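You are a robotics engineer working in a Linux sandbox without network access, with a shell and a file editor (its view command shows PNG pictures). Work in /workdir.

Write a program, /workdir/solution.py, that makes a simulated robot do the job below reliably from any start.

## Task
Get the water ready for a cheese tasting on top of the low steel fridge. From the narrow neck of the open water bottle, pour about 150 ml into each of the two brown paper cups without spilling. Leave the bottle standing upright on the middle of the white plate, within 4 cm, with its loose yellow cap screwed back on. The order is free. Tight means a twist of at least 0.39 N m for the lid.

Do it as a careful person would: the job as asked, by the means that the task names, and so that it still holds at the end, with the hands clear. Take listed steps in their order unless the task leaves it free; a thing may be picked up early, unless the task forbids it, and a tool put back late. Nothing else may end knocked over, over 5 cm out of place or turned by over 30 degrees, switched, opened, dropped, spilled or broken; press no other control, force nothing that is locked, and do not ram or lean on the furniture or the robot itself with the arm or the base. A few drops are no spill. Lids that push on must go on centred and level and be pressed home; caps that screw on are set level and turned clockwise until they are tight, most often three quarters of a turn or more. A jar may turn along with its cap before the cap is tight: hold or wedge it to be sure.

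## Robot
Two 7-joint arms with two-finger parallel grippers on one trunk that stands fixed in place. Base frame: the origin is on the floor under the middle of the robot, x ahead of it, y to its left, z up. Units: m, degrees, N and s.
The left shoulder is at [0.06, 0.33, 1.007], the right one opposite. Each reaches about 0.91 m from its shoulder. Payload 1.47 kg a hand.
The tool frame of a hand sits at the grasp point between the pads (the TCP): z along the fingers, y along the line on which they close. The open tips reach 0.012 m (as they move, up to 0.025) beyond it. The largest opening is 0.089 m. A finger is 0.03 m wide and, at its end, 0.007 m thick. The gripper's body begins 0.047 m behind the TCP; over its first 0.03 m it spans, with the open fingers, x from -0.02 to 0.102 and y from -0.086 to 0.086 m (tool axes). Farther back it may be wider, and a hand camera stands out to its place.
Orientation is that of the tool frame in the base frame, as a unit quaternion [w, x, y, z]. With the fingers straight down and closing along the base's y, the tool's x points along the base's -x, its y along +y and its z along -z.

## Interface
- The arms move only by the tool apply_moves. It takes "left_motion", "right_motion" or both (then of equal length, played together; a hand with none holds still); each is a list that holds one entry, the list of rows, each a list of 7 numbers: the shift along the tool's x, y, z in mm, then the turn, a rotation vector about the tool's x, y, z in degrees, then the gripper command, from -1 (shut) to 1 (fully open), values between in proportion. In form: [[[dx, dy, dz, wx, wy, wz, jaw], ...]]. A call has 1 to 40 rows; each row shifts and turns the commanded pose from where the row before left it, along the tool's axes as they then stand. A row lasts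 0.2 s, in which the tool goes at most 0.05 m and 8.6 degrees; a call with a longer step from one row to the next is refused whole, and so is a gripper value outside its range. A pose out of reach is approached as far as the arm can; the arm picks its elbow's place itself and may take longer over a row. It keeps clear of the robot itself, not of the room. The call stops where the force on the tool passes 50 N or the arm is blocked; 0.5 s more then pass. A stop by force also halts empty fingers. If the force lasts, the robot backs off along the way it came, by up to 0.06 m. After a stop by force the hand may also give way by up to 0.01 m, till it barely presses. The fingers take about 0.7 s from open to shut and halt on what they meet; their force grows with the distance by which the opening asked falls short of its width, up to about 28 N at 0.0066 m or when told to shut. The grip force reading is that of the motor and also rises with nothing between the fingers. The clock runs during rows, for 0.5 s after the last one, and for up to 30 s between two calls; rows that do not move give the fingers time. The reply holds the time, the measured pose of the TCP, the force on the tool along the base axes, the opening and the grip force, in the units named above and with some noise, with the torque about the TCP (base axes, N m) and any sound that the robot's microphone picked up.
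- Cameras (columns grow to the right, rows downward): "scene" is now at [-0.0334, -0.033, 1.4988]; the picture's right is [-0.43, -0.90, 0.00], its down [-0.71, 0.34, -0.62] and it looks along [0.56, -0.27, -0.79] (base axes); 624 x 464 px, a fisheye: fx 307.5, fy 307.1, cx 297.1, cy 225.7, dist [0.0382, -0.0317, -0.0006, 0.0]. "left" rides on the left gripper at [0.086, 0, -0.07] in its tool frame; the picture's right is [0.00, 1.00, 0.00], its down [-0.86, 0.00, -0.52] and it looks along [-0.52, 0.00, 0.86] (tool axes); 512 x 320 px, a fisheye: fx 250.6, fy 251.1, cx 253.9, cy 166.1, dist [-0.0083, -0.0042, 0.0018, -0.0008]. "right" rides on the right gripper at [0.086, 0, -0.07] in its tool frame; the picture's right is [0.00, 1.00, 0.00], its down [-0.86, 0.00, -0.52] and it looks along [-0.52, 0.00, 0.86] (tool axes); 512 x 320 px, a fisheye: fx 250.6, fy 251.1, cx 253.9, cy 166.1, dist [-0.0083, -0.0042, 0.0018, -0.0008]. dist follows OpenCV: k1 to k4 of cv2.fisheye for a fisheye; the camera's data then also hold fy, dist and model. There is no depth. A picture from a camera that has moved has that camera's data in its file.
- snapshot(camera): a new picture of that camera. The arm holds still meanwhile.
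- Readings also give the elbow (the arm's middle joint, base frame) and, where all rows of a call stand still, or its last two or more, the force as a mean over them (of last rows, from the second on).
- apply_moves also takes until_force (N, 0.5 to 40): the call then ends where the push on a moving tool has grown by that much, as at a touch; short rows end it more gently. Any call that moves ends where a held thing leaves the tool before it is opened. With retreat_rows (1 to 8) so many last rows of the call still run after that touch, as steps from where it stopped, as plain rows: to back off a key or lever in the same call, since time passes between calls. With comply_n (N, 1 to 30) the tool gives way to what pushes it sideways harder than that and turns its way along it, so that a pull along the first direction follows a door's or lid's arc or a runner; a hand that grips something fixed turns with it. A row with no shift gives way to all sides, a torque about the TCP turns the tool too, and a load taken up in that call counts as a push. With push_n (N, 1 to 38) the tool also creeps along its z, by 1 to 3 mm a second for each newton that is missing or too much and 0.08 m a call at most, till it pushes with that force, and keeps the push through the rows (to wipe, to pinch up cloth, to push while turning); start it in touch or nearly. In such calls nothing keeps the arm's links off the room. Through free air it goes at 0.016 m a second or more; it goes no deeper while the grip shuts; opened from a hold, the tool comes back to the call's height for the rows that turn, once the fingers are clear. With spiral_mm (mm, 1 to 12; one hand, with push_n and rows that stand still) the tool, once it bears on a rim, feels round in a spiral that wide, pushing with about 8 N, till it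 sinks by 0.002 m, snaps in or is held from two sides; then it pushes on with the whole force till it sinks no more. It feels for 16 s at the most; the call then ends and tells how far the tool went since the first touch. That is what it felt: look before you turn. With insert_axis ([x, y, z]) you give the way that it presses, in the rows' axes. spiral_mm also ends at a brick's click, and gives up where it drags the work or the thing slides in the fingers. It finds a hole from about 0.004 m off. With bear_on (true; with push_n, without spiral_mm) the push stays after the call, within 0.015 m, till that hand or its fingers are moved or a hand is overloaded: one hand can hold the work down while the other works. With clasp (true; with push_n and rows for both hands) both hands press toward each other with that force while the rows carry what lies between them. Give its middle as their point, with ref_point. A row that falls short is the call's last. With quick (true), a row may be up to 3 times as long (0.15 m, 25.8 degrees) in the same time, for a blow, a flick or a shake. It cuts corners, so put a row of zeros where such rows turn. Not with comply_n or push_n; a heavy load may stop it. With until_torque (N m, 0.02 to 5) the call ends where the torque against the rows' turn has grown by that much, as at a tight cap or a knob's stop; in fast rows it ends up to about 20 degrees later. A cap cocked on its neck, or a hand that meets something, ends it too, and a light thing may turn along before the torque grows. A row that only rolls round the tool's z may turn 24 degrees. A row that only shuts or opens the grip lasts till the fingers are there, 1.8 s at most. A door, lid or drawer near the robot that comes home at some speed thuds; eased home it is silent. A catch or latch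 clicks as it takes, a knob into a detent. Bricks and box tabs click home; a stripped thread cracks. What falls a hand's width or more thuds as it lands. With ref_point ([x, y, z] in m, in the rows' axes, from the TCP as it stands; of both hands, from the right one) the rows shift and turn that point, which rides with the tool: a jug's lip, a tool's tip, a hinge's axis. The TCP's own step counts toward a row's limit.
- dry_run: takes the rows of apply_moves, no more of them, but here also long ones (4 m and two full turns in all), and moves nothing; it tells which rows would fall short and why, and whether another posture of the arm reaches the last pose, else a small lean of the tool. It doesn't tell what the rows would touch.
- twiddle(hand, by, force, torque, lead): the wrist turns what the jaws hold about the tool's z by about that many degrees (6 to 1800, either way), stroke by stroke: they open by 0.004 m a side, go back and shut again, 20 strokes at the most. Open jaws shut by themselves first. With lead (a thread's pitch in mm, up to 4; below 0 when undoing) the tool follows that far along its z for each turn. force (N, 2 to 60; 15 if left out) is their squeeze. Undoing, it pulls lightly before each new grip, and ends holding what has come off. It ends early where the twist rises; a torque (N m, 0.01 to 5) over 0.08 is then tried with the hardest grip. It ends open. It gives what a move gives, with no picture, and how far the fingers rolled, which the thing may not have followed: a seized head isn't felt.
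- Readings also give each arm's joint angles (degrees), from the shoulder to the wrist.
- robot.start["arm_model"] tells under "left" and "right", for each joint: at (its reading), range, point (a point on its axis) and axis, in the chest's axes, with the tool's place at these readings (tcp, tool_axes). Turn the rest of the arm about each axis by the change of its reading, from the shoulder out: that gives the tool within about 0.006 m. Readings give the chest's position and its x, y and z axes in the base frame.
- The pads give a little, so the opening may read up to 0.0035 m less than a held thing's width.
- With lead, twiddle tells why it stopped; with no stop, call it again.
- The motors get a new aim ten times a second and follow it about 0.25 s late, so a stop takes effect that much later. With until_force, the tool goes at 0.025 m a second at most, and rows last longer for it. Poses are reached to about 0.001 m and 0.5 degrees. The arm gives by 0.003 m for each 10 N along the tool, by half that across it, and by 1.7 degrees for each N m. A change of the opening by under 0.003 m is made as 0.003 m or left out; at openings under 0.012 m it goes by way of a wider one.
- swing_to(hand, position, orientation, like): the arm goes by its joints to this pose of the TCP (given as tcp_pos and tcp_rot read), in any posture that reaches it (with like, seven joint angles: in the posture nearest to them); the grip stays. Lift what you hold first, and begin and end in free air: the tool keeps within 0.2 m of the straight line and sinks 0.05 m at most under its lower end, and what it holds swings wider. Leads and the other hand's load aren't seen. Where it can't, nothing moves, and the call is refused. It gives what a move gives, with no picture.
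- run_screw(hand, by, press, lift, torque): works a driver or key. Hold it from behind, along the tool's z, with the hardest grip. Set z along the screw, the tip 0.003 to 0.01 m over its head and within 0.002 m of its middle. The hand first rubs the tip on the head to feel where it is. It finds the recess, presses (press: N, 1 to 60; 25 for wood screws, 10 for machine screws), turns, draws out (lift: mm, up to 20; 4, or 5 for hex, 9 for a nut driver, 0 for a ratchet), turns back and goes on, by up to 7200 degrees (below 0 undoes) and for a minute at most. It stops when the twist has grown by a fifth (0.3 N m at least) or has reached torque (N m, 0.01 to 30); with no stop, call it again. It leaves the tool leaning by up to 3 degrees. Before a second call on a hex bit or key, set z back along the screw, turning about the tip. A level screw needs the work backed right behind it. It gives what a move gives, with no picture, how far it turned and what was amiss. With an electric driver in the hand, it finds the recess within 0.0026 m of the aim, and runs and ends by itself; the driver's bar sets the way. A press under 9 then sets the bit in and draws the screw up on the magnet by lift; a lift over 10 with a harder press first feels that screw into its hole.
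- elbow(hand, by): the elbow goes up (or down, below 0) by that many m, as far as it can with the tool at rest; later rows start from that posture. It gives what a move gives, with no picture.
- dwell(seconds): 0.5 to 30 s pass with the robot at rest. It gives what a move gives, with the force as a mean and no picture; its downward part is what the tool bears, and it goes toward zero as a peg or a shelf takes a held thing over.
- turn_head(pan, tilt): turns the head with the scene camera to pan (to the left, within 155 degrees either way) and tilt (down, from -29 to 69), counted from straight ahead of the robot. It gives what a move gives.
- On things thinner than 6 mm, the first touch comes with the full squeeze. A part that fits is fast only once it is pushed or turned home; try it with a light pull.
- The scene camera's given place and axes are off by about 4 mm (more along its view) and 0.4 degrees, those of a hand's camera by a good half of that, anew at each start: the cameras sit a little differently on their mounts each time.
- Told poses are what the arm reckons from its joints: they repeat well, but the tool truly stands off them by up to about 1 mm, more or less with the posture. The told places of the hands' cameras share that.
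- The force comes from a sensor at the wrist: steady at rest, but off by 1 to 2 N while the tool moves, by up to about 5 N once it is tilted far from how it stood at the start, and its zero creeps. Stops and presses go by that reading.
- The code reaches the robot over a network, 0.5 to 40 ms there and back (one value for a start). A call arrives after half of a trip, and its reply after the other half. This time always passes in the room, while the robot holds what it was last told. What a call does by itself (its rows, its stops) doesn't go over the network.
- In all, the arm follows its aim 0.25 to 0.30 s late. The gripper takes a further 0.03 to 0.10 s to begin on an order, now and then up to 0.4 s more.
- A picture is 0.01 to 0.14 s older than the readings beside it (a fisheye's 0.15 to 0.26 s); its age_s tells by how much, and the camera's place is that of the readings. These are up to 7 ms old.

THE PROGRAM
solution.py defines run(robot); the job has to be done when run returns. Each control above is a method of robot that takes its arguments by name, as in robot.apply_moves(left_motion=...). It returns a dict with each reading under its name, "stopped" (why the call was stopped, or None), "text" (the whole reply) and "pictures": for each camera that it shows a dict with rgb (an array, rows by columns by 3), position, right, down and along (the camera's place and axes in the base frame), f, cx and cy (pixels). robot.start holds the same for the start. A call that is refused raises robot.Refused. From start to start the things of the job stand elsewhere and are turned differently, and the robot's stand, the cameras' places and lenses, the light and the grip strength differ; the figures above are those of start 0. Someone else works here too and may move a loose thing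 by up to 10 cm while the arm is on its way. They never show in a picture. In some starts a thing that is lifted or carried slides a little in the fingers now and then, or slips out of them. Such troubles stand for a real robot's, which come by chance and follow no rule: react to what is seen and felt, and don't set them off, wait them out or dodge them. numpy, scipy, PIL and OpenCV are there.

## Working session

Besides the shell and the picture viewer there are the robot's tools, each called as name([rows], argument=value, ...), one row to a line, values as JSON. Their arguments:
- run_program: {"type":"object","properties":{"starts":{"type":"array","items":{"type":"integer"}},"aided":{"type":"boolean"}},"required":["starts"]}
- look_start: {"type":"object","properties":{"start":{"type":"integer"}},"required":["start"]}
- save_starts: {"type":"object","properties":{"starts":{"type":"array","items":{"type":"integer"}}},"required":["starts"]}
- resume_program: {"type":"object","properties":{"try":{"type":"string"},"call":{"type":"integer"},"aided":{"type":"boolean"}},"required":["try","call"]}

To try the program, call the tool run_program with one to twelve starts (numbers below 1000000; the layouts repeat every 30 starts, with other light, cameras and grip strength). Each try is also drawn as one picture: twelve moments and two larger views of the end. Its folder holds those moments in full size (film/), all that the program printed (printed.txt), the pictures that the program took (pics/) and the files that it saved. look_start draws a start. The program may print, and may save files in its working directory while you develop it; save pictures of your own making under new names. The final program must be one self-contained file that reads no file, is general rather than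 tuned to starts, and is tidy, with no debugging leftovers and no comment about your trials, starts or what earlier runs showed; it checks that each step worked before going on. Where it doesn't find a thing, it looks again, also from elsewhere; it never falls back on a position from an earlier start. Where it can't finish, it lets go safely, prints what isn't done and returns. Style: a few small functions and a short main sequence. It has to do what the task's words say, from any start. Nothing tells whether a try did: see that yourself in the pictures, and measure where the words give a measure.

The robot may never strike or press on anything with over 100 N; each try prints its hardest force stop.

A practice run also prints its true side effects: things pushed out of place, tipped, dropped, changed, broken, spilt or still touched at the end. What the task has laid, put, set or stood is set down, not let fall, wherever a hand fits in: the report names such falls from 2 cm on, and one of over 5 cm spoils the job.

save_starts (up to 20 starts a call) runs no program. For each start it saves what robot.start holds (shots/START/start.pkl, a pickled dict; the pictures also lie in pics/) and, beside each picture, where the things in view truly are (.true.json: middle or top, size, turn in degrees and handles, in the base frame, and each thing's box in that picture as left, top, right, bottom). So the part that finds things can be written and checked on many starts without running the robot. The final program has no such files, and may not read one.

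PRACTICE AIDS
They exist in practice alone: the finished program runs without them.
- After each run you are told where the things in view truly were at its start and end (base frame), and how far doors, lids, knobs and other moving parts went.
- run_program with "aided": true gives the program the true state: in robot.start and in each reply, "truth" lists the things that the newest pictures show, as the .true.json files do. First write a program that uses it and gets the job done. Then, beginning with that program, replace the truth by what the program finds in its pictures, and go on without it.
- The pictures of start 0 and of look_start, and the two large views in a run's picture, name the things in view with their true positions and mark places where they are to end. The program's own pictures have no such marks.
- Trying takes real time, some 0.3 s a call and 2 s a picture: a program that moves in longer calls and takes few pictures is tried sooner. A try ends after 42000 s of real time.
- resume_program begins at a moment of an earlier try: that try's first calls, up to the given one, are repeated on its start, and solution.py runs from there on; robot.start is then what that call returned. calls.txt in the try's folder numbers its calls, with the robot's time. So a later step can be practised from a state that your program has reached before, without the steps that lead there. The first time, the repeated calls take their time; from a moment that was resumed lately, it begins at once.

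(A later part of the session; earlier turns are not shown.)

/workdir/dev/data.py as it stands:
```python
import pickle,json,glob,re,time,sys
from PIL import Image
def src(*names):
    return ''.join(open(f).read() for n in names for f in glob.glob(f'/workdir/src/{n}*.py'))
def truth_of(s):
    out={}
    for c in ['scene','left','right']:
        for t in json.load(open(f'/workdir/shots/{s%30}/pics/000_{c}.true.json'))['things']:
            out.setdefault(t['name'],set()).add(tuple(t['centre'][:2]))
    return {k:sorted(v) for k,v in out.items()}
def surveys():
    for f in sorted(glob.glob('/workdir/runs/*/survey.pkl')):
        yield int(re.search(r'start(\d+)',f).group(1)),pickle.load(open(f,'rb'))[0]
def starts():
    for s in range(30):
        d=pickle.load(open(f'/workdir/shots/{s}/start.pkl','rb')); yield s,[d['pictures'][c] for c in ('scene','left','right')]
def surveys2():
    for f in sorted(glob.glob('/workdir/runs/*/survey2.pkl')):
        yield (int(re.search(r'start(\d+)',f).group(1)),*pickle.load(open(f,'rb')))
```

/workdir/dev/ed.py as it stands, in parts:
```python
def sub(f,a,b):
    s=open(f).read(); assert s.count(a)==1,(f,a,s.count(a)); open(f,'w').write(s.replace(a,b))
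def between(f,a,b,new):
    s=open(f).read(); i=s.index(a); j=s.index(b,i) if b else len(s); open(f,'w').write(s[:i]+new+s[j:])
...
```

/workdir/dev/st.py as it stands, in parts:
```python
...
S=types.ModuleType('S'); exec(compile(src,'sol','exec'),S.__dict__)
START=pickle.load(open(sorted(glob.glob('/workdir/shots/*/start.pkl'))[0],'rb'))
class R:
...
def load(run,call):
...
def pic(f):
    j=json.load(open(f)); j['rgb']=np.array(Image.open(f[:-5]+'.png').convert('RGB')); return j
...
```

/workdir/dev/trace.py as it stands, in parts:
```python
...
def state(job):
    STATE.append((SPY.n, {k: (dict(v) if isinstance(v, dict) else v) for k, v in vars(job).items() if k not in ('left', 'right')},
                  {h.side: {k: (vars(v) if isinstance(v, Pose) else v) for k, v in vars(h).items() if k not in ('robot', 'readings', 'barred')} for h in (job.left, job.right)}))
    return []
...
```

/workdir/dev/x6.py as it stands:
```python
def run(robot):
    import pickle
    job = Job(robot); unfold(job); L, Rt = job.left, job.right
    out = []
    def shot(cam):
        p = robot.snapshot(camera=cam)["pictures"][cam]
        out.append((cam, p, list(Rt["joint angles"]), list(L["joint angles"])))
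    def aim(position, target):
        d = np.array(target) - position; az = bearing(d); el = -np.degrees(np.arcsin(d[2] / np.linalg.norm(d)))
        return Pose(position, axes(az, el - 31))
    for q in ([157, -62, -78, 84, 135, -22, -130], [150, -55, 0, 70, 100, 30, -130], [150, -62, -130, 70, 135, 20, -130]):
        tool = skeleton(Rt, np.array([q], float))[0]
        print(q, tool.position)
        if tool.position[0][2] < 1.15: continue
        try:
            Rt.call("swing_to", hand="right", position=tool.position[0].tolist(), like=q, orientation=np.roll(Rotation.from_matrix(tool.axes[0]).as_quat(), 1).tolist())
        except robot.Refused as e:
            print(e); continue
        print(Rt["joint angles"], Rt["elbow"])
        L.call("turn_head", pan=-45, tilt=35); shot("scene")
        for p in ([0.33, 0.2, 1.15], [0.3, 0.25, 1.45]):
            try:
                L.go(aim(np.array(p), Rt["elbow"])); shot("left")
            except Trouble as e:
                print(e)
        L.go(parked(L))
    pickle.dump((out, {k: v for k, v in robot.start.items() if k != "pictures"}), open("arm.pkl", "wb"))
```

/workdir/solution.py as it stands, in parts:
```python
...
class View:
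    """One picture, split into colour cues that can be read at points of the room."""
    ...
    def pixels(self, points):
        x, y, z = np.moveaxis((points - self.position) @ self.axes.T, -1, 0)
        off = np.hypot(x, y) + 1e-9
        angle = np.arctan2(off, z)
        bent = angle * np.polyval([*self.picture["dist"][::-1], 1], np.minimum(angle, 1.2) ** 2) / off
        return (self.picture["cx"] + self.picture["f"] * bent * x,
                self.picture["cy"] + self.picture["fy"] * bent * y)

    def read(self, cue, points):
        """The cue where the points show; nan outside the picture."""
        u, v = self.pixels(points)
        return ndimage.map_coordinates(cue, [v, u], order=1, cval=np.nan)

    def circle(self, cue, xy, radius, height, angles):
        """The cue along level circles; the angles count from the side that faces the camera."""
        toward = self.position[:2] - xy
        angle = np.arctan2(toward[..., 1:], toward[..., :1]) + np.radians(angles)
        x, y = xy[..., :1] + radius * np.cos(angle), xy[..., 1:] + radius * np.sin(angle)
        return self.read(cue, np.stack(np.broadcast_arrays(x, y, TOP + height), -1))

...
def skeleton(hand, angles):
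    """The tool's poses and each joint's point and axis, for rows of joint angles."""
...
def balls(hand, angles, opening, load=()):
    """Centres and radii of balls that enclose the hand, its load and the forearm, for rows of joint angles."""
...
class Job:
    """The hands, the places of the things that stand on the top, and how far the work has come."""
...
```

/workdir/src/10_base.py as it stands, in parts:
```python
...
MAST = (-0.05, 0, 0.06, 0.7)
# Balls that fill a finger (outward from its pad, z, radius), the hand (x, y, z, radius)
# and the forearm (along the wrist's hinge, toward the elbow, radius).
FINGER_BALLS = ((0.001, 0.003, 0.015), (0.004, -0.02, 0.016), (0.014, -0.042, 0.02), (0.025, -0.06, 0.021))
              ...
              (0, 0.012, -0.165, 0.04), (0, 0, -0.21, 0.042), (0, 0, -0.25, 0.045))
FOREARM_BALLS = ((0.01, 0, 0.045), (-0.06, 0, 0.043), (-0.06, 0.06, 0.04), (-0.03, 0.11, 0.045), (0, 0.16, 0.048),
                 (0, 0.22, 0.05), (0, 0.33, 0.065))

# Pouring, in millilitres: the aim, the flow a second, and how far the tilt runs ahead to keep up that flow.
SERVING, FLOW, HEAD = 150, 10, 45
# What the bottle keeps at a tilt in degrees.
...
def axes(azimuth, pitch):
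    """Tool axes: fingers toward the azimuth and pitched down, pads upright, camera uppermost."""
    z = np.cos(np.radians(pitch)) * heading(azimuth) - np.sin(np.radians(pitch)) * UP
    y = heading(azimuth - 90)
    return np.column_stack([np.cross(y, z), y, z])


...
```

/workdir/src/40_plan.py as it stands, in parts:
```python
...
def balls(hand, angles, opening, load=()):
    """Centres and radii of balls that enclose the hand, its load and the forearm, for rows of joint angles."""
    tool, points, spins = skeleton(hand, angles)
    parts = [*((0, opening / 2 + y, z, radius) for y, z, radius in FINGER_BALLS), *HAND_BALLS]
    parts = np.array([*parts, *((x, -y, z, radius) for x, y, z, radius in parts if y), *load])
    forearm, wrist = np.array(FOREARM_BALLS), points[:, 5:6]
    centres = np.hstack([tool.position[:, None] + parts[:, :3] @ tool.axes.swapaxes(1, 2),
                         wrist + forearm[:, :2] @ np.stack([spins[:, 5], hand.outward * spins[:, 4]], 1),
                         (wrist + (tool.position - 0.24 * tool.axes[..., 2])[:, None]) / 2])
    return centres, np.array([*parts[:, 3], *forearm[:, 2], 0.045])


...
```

```bash
cd /workdir && python3 - <<'E'
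s=open('dev/x6.py').read()
s=s.replace("([157, -62, -78, 84, 135, -22, -130], [150, -55, 0, 70, 100, 30, -130], [150, -62, -130, 70, 135, 20, -130])","([157, -60, -72, 84, 135, -22, -130], [150, -60, -45, 60, 135, -10, -130])")
s=s.replace("([0.33, 0.2, 1.15], [0.3, 0.25, 1.45])","([0.25, 0.33, 1.15], [0.3, 0.3, 1.5])")
open('dev/x6.py','w').write(s)
E
cat src/*.py dev/x6.py > solution.py
```

```text
(no output)
```

resume_program(try="026_start153", call=1)

```text
start 153: the program ran to its end; ended at 42 s after 20 calls; force stops 0; side effects: none; picture: runs/028_start153/film.png
truly, at the start (base frame, m): water bottle middle [0.504, -0.033, 0.976], turned 97.0 degrees; paper cup middle [0.669, -0.113, 0.926], turned 71.0 degrees; paper cup middle [0.515, -0.175, 0.926], turned 176.0 degrees; tasting plate middle [0.523, 0.328, 0.88], turned -139.0 degrees
truly, at the end (base frame, m): water bottle middle [0.504, -0.033, 0.976], turned 97.0 degrees; paper cup middle [0.669, -0.113, 0.926], turned 71.0 degrees; paper cup middle [0.515, -0.175, 0.926], turned 176.0 degrees; tasting plate middle [0.523, 0.328, 0.88], turned -139.0 degrees
truly, parts that move: sandwich press lid turns from 0 (shut) to 100 (open) degrees: -0 at the start, -0 to -0 on the way, -0 at the end; sandwich press switch turns from -7 (shut) to 7 (open) degrees: -7 at the start, -7 to -7 on the way, -7 at the end
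[157, -60, -72, 84, 135, -22, -130] [[0.51009351 0.13371296 1.2279017 ]]
[157.3, -61.9, -69.5, 85.5, 127.2, -22.9, -123.9] [0.3099, -0.3811, 1.1611]
[150, -60, -45, 60, 135, -10, -130] [[ 0.57169158 -0.10756154  1.58064404]]
[148.3, -59.5, -45.1, 62.8, 127.2, -8.5, -120.4] [0.278, -0.4208, 1.188]
```

```bash
cd /workdir && cp dev/final_026.py solution.py && cat > dev/tarm.py <<'E'
import sys; sys.path.insert(0,'dev')
from st import *
import cv2
out,st=pickle.load(open('runs/028_start153/arm.pkl','rb'))
st.setdefault('arm_model',START['arm_model'])
job=S.Job(R(st)); h=job.right; ims=[]
for cam,p,qr,ql in out:
    v=S.View(p); k=3 if cam=='left' else 2
    im=cv2.resize(p['rgb'],None,fx=k,fy=k,interpolation=cv2.INTER_CUBIC)
    c,r=S.balls(h,np.array([qr]),0.089); t,pts,sp=S.skeleton(h,np.array([qr]))
    if len(sys.argv)<2:
      for cc,rad in zip(c[0],r):
        if rad<0.035: continue
        d=cc-v.position; D=np.linalg.norm(d); d/=D
        a=np.cross(d,S.UP); a/=np.linalg.norm(a); b=np.cross(d,a); T=np.linspace(0,6.3,30)[:,None]
        u=np.stack(v.pixels(cc+rad/np.sqrt(1-(rad/D)**2)*(np.cos(T)*a+np.sin(T)*b)),1)
        cv2.polylines(im,[(u*k).astype(np.int32)],False,(255,0,0),1)
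    e=pts[0,3]
    for j,col in ((3,(0,0,255)),(4,(0,160,0))):
      for s_ in np.arange(-0.14 if j==3 else -0.4*0,0.141 if j==3 else 0.41,0.02):
        u=np.array(v.pixels(pts[0,j]+s_*sp[0,j]*(1 if j==3 else -1)))*k; cv2.circle(im,tuple(u.astype(int)),4 if abs(s_)<1e-6 else 2,col if s_>=-1e-6 else (255,0,255),-1)
    u=np.array(v.pixels((e+pts[0,4])/2))*k; x0=int(np.clip(u[0]-300,0,im.shape[1]-600)); y0=int(np.clip(u[1]-300,0,im.shape[0]-600))
    ims.append(im[y0:y0+600,x0:x0+600])
while len(ims)%3: ims.append(ims[0]*0)
Image.fromarray(np.vstack([np.hstack(ims[i:i+3]) for i in range(0,len(ims),3)])).save('view/a.png')
E
python3 dev/tarm.py
```

```text
(no output)
```

View /workdir/view/a.png

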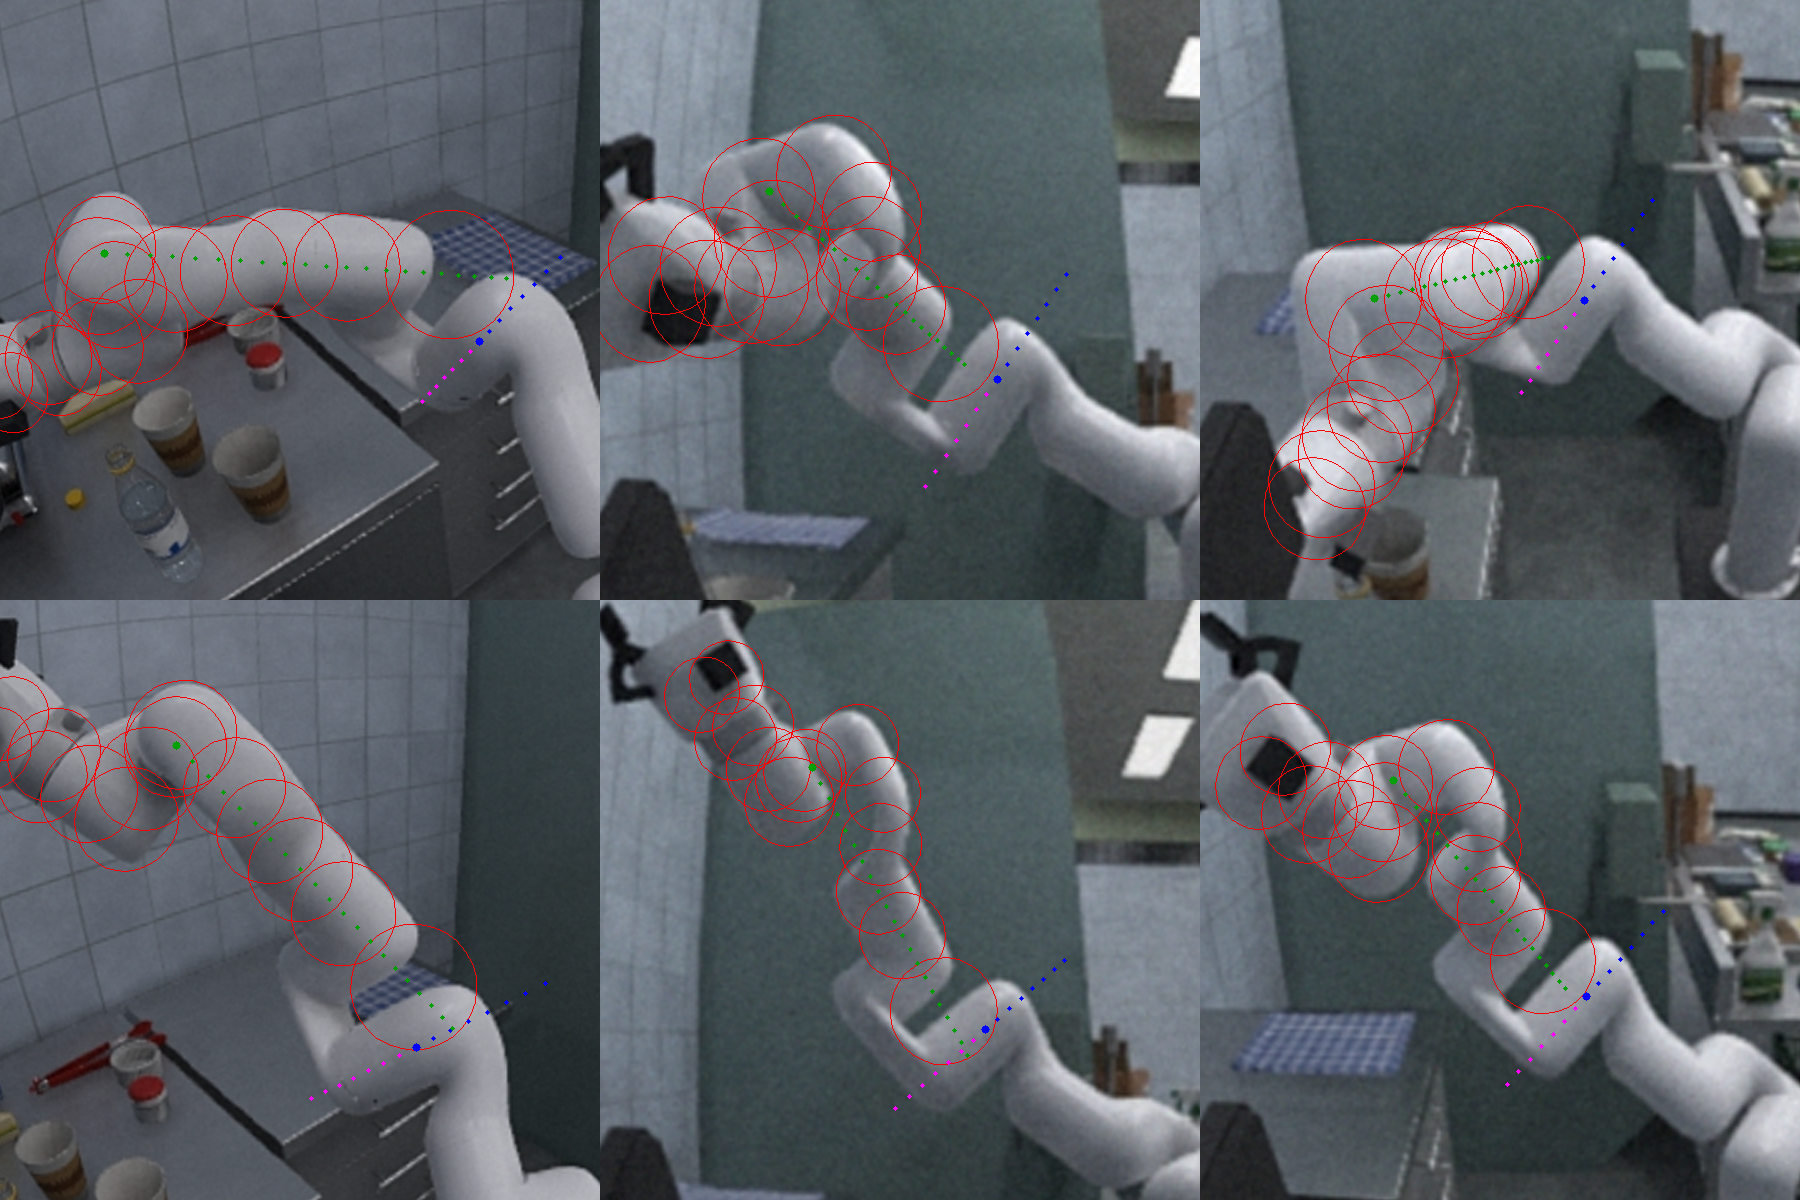

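```bash
cd /workdir && cat dev/ed.py && python3 - <<'E'
import sys; sys.path.insert(0,'dev')
from ed import *
sub(B,'''# Balls that fill a finger (outward from its pad, z, radius), the hand (x, y, z, radius)
# and the forearm (along the wrist's hinge, toward the elbow, radius).''','''# Balls that fill a finger (outward from its pad, z, radius), the hand (x, y, z, radius), the forearm (along the wrist's
# hinge, toward the elbow, radius) and the elbow's bracket (along its hinge, share of the way to the forearm, radius).''')
sub(B,'''                 (0, 0.22, 0.05), (0, 0.33, 0.065))
''','''                 (0, 0.21, 0.05), (0, 0.25, 0.048))
ELBOW_BALLS = ((0.02, 0, 0.048), (-0.03, 0, 0.048), (-0.075, 0, 0.05), (-0.09, 0.5, 0.04), (-0.075, 1, 0.048))
''')
sub(P,'''    forearm, wrist = np.array(FOREARM_BALLS), points[:, 5:6]
    centres = np.hstack([tool.position[:, None] + parts[:, :3] @ tool.axes.swapaxes(1, 2),
                         wrist + forearm[:, :2] @ np.stack([spins[:, 5], hand.outward * spins[:, 4]], 1),
                         (wrist + (tool.position - 0.24 * tool.axes[..., 2])[:, None]) / 2])
    return centres, np.array([*parts[:, 3], *forearm[:, 2], 0.045])
''','''    forearm, bracket, wrist, elbow = np.array(FOREARM_BALLS), np.array(ELBOW_BALLS), points[:, 5:6], points[:, 3:4]
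    along = wrist + forearm[:, :2] @ np.stack([spins[:, 5], hand.outward * spins[:, 4]], 1)
    centres = np.hstack([tool.position[:, None] + parts[:, :3] @ tool.axes.swapaxes(1, 2), along,
                         elbow + bracket[:, :2] @ np.hstack([spins[:, 3:4], along[:, -1:] - elbow]),
                         (wrist + (tool.position - 0.24 * tool.axes[..., 2])[:, None]) / 2])
    return centres, np.array([*parts[:, 3], *forearm[:, 2], *bracket[:, 2], 0.045])
''')
E
python3 dev/tarm.py; python3 - <<'E'
import sys; sys.path.insert(0,'dev')
from st import *
np.set_printoptions(precision=3,suppress=True,linewidth=200)
print(START['arm_model']['left'])
s=pickle.load(open('runs/027_start151/state.pkl','rb'))
job=S.Job(R(s)); h=job.right
c,r=S.balls(h,np.array([s['right_joint angles']]),0.089)
for cup in ((.459,-.28),(.458,-.263)):
    d=np.hypot((np.linalg.norm(c[0,:,:2]-cup,axis=1)-S.CUP_R).clip(0),(c[0,:,2]-S.TOP-S.CUP_H).clip(0))-r
    print(d[-8:])
E
```

```text
def sub(f,a,b):
    s=open(f).read(); assert s.count(a)==1,(f,a,s.count(a)); open(f,'w').write(s.replace(a,b))
def between(f,a,b,new):
    s=open(f).read(); i=s.index(a); j=s.index(b,i) if b else len(s); open(f,'w').write(s[:i]+new+s[j:])
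B,S,A,P,J,T=('/workdir/src/'+n+'.py' for n in ('10_base','20_sight','30_arm','40_plan','50_job','60_steps'))
{'at': [50.05, -11.62, -11.8, 91.29, -2.39, 100.14, -141.91], 'range': [[-175.0, 175.0], [-116.0, 118.0], [-175.0, 175.0], [-3.0, 181.0], [-175.0, 175.0], [-95.0, 178.0], [-175.0, 175.0]], 'point': [[0.06, 0.33, 0.0], [0.06, 0.33, 0.0], [0.0221, 0.3752, 0.287], [0.0627, 0.3435, 0.2973], [0.3195, 0.1465, 0.4335], [0.3195, 0.1465, 0.4335], [0.3792, 0.0997, 0.3364]], 'axis': [[0.0, 0.0, -1.0], [0.7666, 0.6421, 0.0], [0.1293, -0.1544, -0.9795], [0.6218, 0.7821, -0.0412], [-0.7752, 0.6071, -0.175], [0.6166, 0.7873, -0.0001], [0.0009, -0.0006, 1.0]], 'slides': [False, False, False, False, False, False, False], 'tcp': [0.3791, 0.0998, 0.1866], 'tool_axes': [[-1.0, -0.0003, 0.0009], [-0.0003, 1.0, 0.0006], [-0.0009, 0.0006, -1.0]]}
[ 0.033  0.032  0.092  0.064  0.05   0.006 -0.03   0.119]
[ 0.034  0.04   0.102  0.075  0.062  0.021 -0.013  0.108]
```

View /workdir/view/a.png

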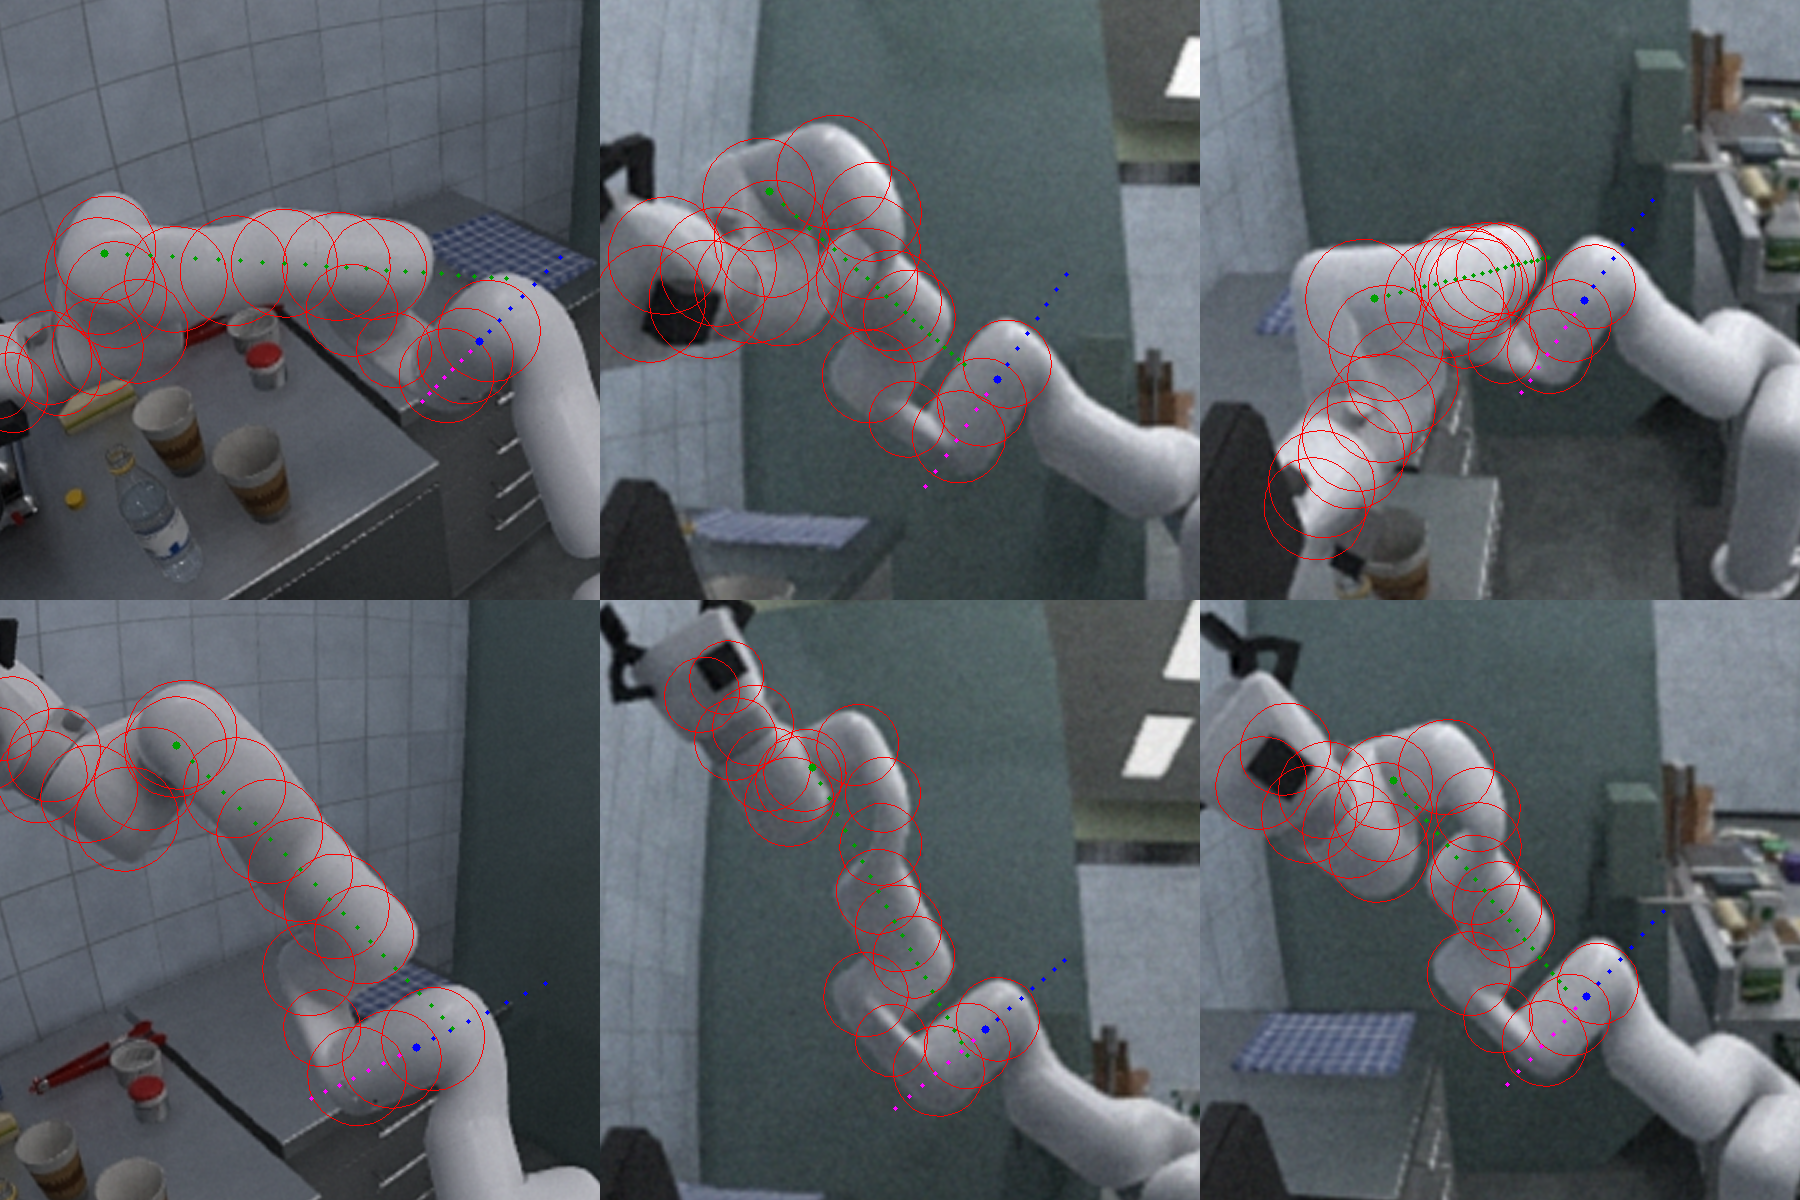

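```bash
cd /workdir && python3 - <<'E'
import sys; sys.path.insert(0,'dev')
from st import *
import cv2
ims=[]
for f in sorted(glob.glob('runs/02[2-5]_*/views.pkl')):
    for v_ in pickle.load(open(f,'rb')):
        if v_[1]=='scene' and v_[2]['left_tcp_pos'][2]<1.25 and len(ims)<6:
            st=dict(v_[2]); st['arm_model']=START['arm_model']; job=S.Job(R(st)); v=S.View(v_[3]); im=np.ascontiguousarray(v_[3]['rgb'])
            c,r=S.balls(job.left,np.array([st['left_joint angles']]),0.089)
            for cc,rad in zip(c[0],r):
                if rad<0.035: continue
                d=cc-v.position; D=np.linalg.norm(d); d/=D
                a=np.cross(d,S.UP); a/=np.linalg.norm(a); b=np.cross(d,a); T=np.linspace(0,6.3,30)[:,None]
                u=np.stack(v.pixels(cc+rad/np.sqrt(1-(rad/D)**2)*(np.cos(T)*a+np.sin(T)*b)),1)
                cv2.polylines(im,[u.astype(np.int32)],False,(255,0,0),1)
            ims.append(im); break
print(len(ims))
while len(ims)%3: ims.append(ims[0]*0)
Image.fromarray(np.vstack([np.hstack(ims[i:i+3]) for i in range(0,len(ims),3)])).save('view/a.png')
E
(OMP_NUM_THREADS=1 ML=400 timeout 560 python3 dev/fake.py 0 $(seq 0 14) > /tmp/f1.txt 2>&1 & OMP_NUM_THREADS=1 ML=400 timeout 560 python3 dev/fake.py 0 $(seq 15 29) > /tmp/f2.txt 2>&1; wait); cat /tmp/f1.txt /tmp/f2.txt | sed 's/ [lr]sw[0-9]*:[0-9-]*:z[0-9]*//g; s/: 150 ml in the first cup, 150 ml in the second cup//' | cut -c1-260
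```

```text
5
0 reach17:15/31 pour[ 45 -85   0]:26/30 pour[ 49 -85   0]:57/30 standplate:57/32 cap42:31/35 reach0:44/32 seat:29/44 Done 196s 10.0
1 reach10:46/29 pour[-13 -85   0]:87/13 pour[ 51 -85   0]:35/14 standplate:48/36 cap62:9/55! reach0:28/32 seat:19/48 Done 192s 10.7
2 Lreach10:58/31 Lstand[0.61 0.16]:64/36 reach17:41/25 pour[ 32 -70   0]:54/33 pour[ 55 -85   0]:28/18 stand[0.57 0.25]:46/30 cap52:28/32 reach0:33/27 seat:18/53 Lreach10:41/30 Lstandplate:85/28 Done 253s 10.8
3 reach17:20/29 pour[ 24 -85   0]:32/17 ^pour[ 14 -70   0]:10/18! standplate:43/27 cap52:32/43 reach0:44/30 seat:19/46 Done 196s 11.1
4 reach17:15/33 ^pour[ 91 -85   0]:41/32 ^pour[ 19 -55   0]:37/28 standplate:22/42 cap52:31/45 reach0:44/31 seat:30/62 Done 202s 12.2
5 reach17:37/31 pour[ 72 -85   0]:100/30 pour[ 60 -70   0]:33/30 cap52:27/45 ^standplate:32/32 reach0:44/30 seat:30/62 Done 197s 11.0
6 Lreach10:41/30 Lstandplate:87/28 reach17:43/31 pour[ 80 -85   0]:96/30 pour[ 87 -70   0]:31/30 standplate:27/43 cap52:30/47 reach0:38/27 seat:18/46 Done 219s 10.9
7 reach17:34/30 pour[ 48 -85   0]:52/32 pour[ 67 -85   0]:57/31 standplate:52/18 cap52:29/32 reach0:44/18 seat:19/48 Done 194s 11.0
8 Lreach17:33/36 Lstandplate:90/30 reach17:58/32 pour[ 71 -85   0]:96/29 pour[ 46 -85   0]:26/30 standplate:57/41 cap52:44/32 reach0:34/31 seat:19/49 Done 219s 10.8
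9 reach10:100/32 pour[ 76 -85   0]:91/32 pour[ 62 -70   0]:32/32 standplate:58/34 cap52:60/44 reach0:44/32 seat:19/49 Done 198s 10.4
10 reach17:36/26 pour[ 17 -85   0]:62/18 pour[ 17 -85   0]:23/14 standplate:57/33 cap52:27/34 reach0:44/31 seat:30/60 Done 192s 10.2
11 Lreach10:30/40 Lstandplate:53/28 reach10:48/30 pour[ 75 -85   0]:69/31 pour[ 63 -85   0]:29/26 standplate:56/34 cap52:29/54 reach0:44/30 seat:19/44 Done 227s 9.0
12 Lreach10:54/30 Lstandplate:64/33 reach10:34/23 pour[  9 -85   0]:30/14 pour[ 27 -85   0]:26/13 ^standplate:67/23 cap52:47/35 reach0:32/28 seat:18/45 Done 224s 10.9
13 reach17:22/26 pour[-33  85   0]:21/30 pour[ 49 -85   0]:36/24 standplate:57/22 cap52:36/53 reach0:34/29 seat:29/51 Done 191s 11.6
14 reach10:48/25 pour[-21 -85   0]:58/24 pour[41 70  0]:14/26 ^standplate:57/20 cap52:40/43 reach0:44/30 seat:30/59 Done 200s 11.9
15 reach10:36/40 pour[57 85  0]:31/29 pour[ 57 -85   0]:31/38 ^standplate:53/17 cap52:30/43 reach0:44/33 seat:31/61 Done 201s 11.1
16 reach17:20/27 pour[  7 -70   0]:33/16 pour[ 23 -70   0]:38/16 standplate:57/29 cap52:30/53 reach0:44/30 seat:20/52 Done 189s 10.4
17 Lreach10:17/30 Lstandplate:55/30 reach17:58/24 pour[ 74 -85   0]:56/14 pour[ 45 -85   0]:26/14 standplate:57/27 cap52:78/33 reach0:44/22 seat:19/55 Done 227s 10.8
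18 Lreach10:38/23 Lstandplate:66/29 reach17:33/28 pour[ 44 -85   0]:54/20 pour[ 18 -70   0]:45/22 standplate:17/33 cap52:18/51 reach0:44/32 seat:19/47 Done 227s 11.8
19 reach10:37/28 pour[26 85  0]:71/21 pour[ 47 -70   0]:26/25 ^standplate:41/19 cap52:33/32 reach0:44/30 seat:31/61 Done 202s 11.7
20 reach10:42/19 pour[ 15 -70   0]:64/21 pour[ 33 -70   0]:51/20 cap52:32/39 ^standplate:27/27 reach0:30/24 seat:27/60 Done 193s 10.5
21 reach17:30/23 pour[ 50 -85   0]:31/26 pour[ 45 -85   0]:31/26 standplate:57/29 cap52:34/47 reach0:44/30 seat:30/62 Done 198s 12.2
22 Lreach10:56/30 Lstandplate:63/22 reach10:44/31 pour[ 92 -85   0]:92/32 pour[ 36 -85   0]:27/13 standplate:58/13 cap52:33/48 reach0:41/30 seat:28/49 Done 225s 10.7
23 reach17:34/29 pour[ 85 -85   0]:95/32 pour[ 67 -85   0]:28/32 standplate:57/20 cap42:29/46 reach0:44/26 seat:30/60 Done 197s 10.5
24 reach17:31/32 pour[ -1 -70   0]:26/33 pour[ 45 -85   0]:38/26 standplate:51/22 cap52:31/37 reach0:44/31 seat:30/53 Done 194s 10.2
25 reach10:32/27 pour[ 83 -85   0]:89/30 pour[76 40  0]:26/28 standplate:26/28 cap42:18/29 reach0:44/36 seat:31/44 Done 196s 10.6
26 reach10:32/26 pour[ 85 -85   0]:93/21 pour[11 40  0]:25/24 standplate:26/23 cap52:49/33 reach0:44/36 seat:29/57 Done 195s 10.7
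27 reach10:79/31 pour[ 54 -85   0]:89/36 ^pour[-19  85  40]:14/19 standplate:26/31 cap52:30/31 reach0:44/31 seat:20/50 Done 199s 13.3
28 reach17:17/30 pour[ 62 -85   0]:66/32 pour[ 34 -85   0]:50/20 standplate:57/23 cap52:37/37 reach0:41/30 seat:32/56 Done 194s 11.6
29 reach17:24/28 pour[ 12 -85   0]:36/19 pour[ 40 -85   0]:22/19 standplate:51/35 cap52:78/39 reach0:44/32 seat:19/49 Done 197s 13.4
```

View /workdir/view/a.png

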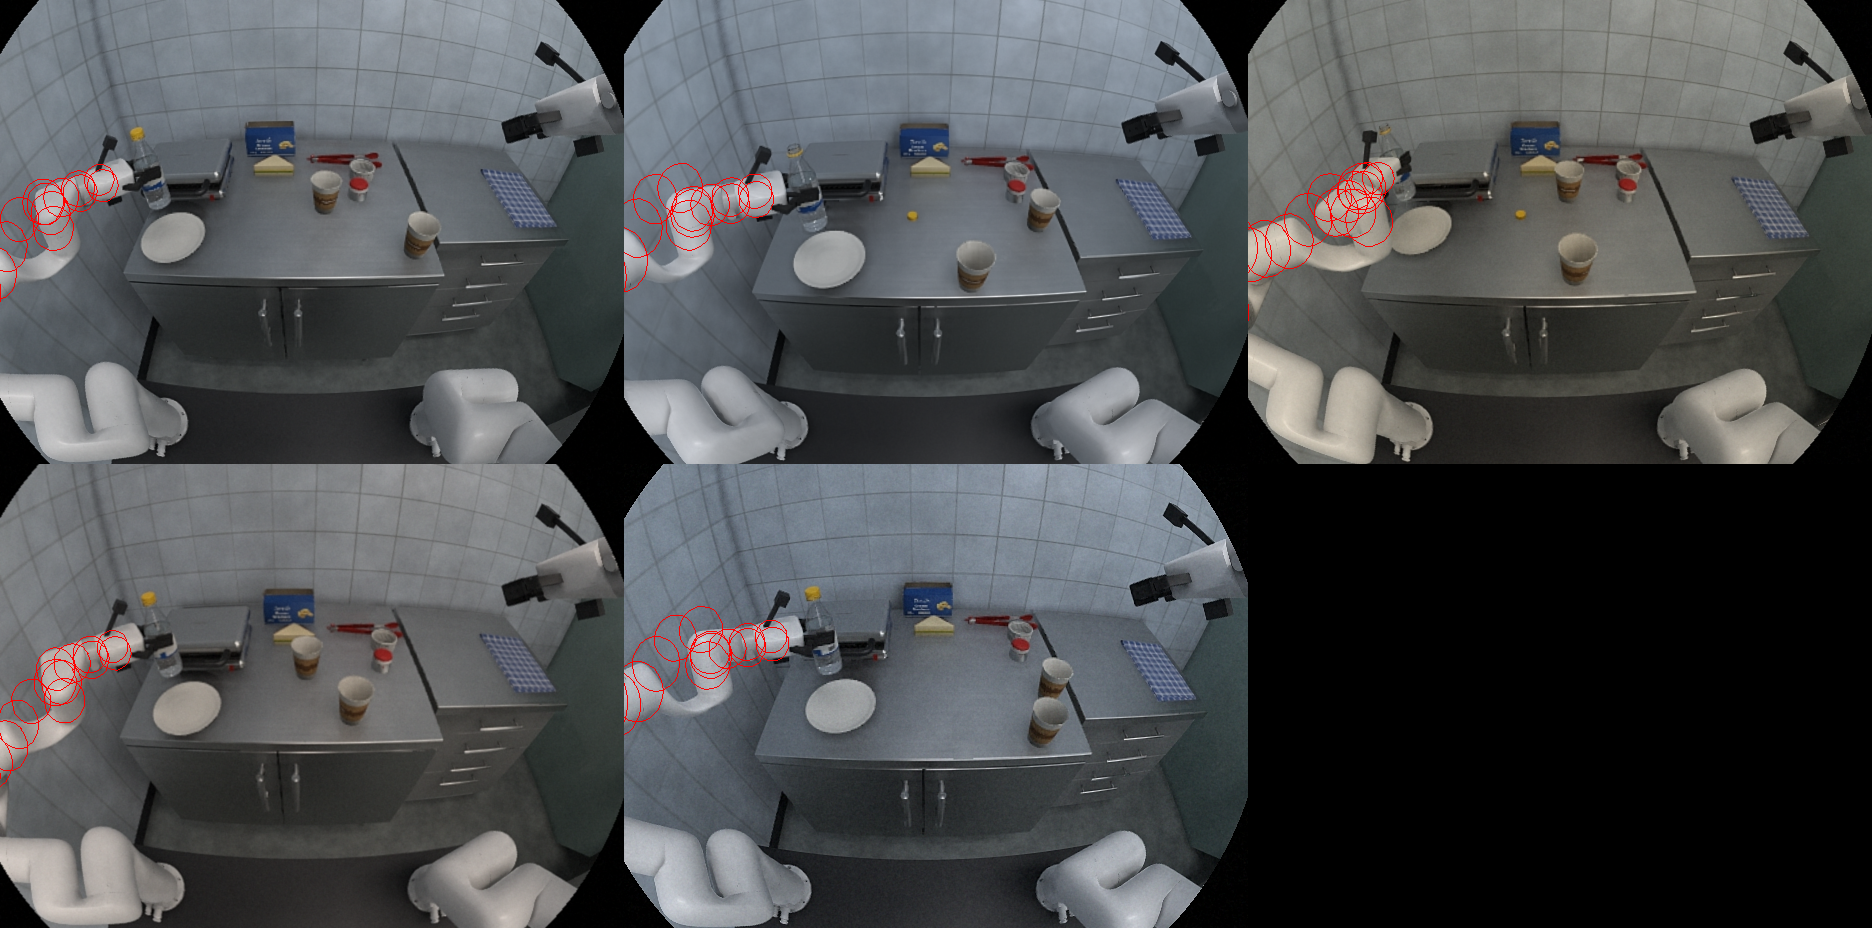

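```bash
cd /workdir && diff solution.py dev/final_026.py && echo "solution.py is the tested build" && python3 - <<'E'
import sys; sys.path.insert(0,'dev')
from ed import *
between(B,'FOREARM_BALLS = ','\n# Pouring','''FOREARM_BALLS = ((-0.01, 0, 0.045), (0.06, 0, 0.043), (0.06, 0.06, 0.04), (0.03, 0.11, 0.045), (0, 0.16, 0.048),
                 (0, 0.21, 0.05), (0, 0.25, 0.048))
ELBOW_BALLS = ((-0.02, 0, 0.048), (0.03, 0, 0.048), (0.075, 0, 0.05), (0.09, 0.5, 0.04), (0.075, 1, 0.048))
''')
sub(P,"along = wrist + forearm[:, :2] @ np.stack([spins[:, 5], hand.outward * spins[:, 4]], 1)","along = wrist + forearm[:, :2] @ (hand.outward * spins[:, [5, 4]])")
sub(P,"np.hstack([spins[:, 3:4], along[:, -1:] - elbow])","np.hstack([hand.outward * spins[:, 3:4], along[:, -1:] - elbow])")
E
cat > dev/tarm2.py <<'E'
import sys; sys.path.insert(0,'dev')
from st import *
import cv2
def draw(pic,st,side):
    st=dict(st); st.setdefault('arm_model',START['arm_model']); job=S.Job(R(st)); v=S.View(pic); im=np.ascontiguousarray(pic['rgb']).copy()
    c,r=S.balls(getattr(job,side),np.array([st[side+'_joint angles']]),0.089)
    for cc,rad in zip(c[0],r):
        if rad<0.035: continue
        d=cc-v.position; D=np.linalg.norm(d); d/=D
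        a=np.cross(d,S.UP); a/=np.linalg.norm(a); b=np.cross(d,a); T=np.linspace(0,6.3,30)[:,None]
        u=np.stack(v.pixels(cc+rad/np.sqrt(1-(rad/D)**2)*(np.cos(T)*a+np.sin(T)*b)),1)
        cv2.polylines(im,[u.astype(np.int32)],False,(255,0,0),1)
    return im
ims=[]
for f in sorted(glob.glob('runs/02[2-5]_*/views.pkl')):
    for v_ in pickle.load(open(f,'rb')):
        if v_[1]=='scene' and v_[2]['left_tcp_pos'][2]<1.25 and len(ims)<3:
            ims.append(draw(v_[3],v_[2],'left')); break
C=[]
for f in glob.glob('shots/*/start.pkl'):
    s=pickle.load(open(f,'rb')); v=S.View(s['pictures']['scene']); u,w=v.pixels(np.array(s['left_elbow']))
    C.append((abs(u-312)+abs(w-232),f))
for _,f in sorted(C)[:3]:
    s=pickle.load(open(f,'rb')); ims.append(draw(s['pictures']['scene'],s,'left'))
Image.fromarray(np.vstack([np.hstack(ims[i:i+3]) for i in range(0,len(ims),3)])).save('view/a.png')
E
python3 dev/tarm2.py; sed -n '/^def balls/,/^def bottle_balls/p' src/40_plan.py; sed -n '/^# Balls/,/^# Pouring/p' src/10_base.py
```

```text
solution.py is the tested build
def balls(hand, angles, opening, load=()):
    """Centres and radii of balls that enclose the hand, its load and the forearm, for rows of joint angles."""
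    tool, points, spins = skeleton(hand, angles)
    parts = [*((0, opening / 2 + y, z, radius) for y, z, radius in FINGER_BALLS), *HAND_BALLS]
    parts = np.array([*parts, *((x, -y, z, radius) for x, y, z, radius in parts if y), *load])
    forearm, bracket, wrist, elbow = np.array(FOREARM_BALLS), np.array(ELBOW_BALLS), points[:, 5:6], points[:, 3:4]
    along = wrist + forearm[:, :2] @ (hand.outward * spins[:, [5, 4]])
    centres = np.hstack([tool.position[:, None] + parts[:, :3] @ tool.axes.swapaxes(1, 2), along,
                         elbow + bracket[:, :2] @ np.hstack([hand.outward * spins[:, 3:4], along[:, -1:] - elbow]),
                         (wrist + (tool.position - 0.24 * tool.axes[..., 2])[:, None]) / 2])
    return centres, np.array([*parts[:, 3], *forearm[:, 2], *bracket[:, 2], 0.045])


def bottle_balls(hand):
# Balls that fill a finger (outward from its pad, z, radius), the hand (x, y, z, radius), the forearm (along the wrist's
# hinge, toward the elbow, radius) and the elbow's bracket (along its hinge, share of the way to the forearm, radius).
FINGER_BALLS = ((0.001, 0.003, 0.015), (0.004, -0.02, 0.016), (0.014, -0.042, 0.02), (0.025, -0.06, 0.021))
HAND_BALLS = ((0, 0.026, -0.068, 0.031), (0, 0.016, -0.11, 0.036), (0.092, 0, -0.078, 0.024), (-0.042, 0.01, -0.097, 0.025),
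              (0, 0.012, -0.165, 0.04), (0, 0, -0.21, 0.042), (0, 0, -0.25, 0.045))
FOREARM_BALLS = ((-0.01, 0, 0.045), (0.06, 0, 0.043), (0.06, 0.06, 0.04), (0.03, 0.11, 0.045), (0, 0.16, 0.048),
                 (0, 0.21, 0.05), (0, 0.25, 0.048))
ELBOW_BALLS = ((-0.02, 0, 0.048), (0.03, 0, 0.048), (0.075, 0, 0.05), (0.09, 0.5, 0.04), (0.075, 1, 0.048))

# Pouring, in millilitres: the aim, the flow a second, and how far the tilt runs ahead to keep up that flow.
```

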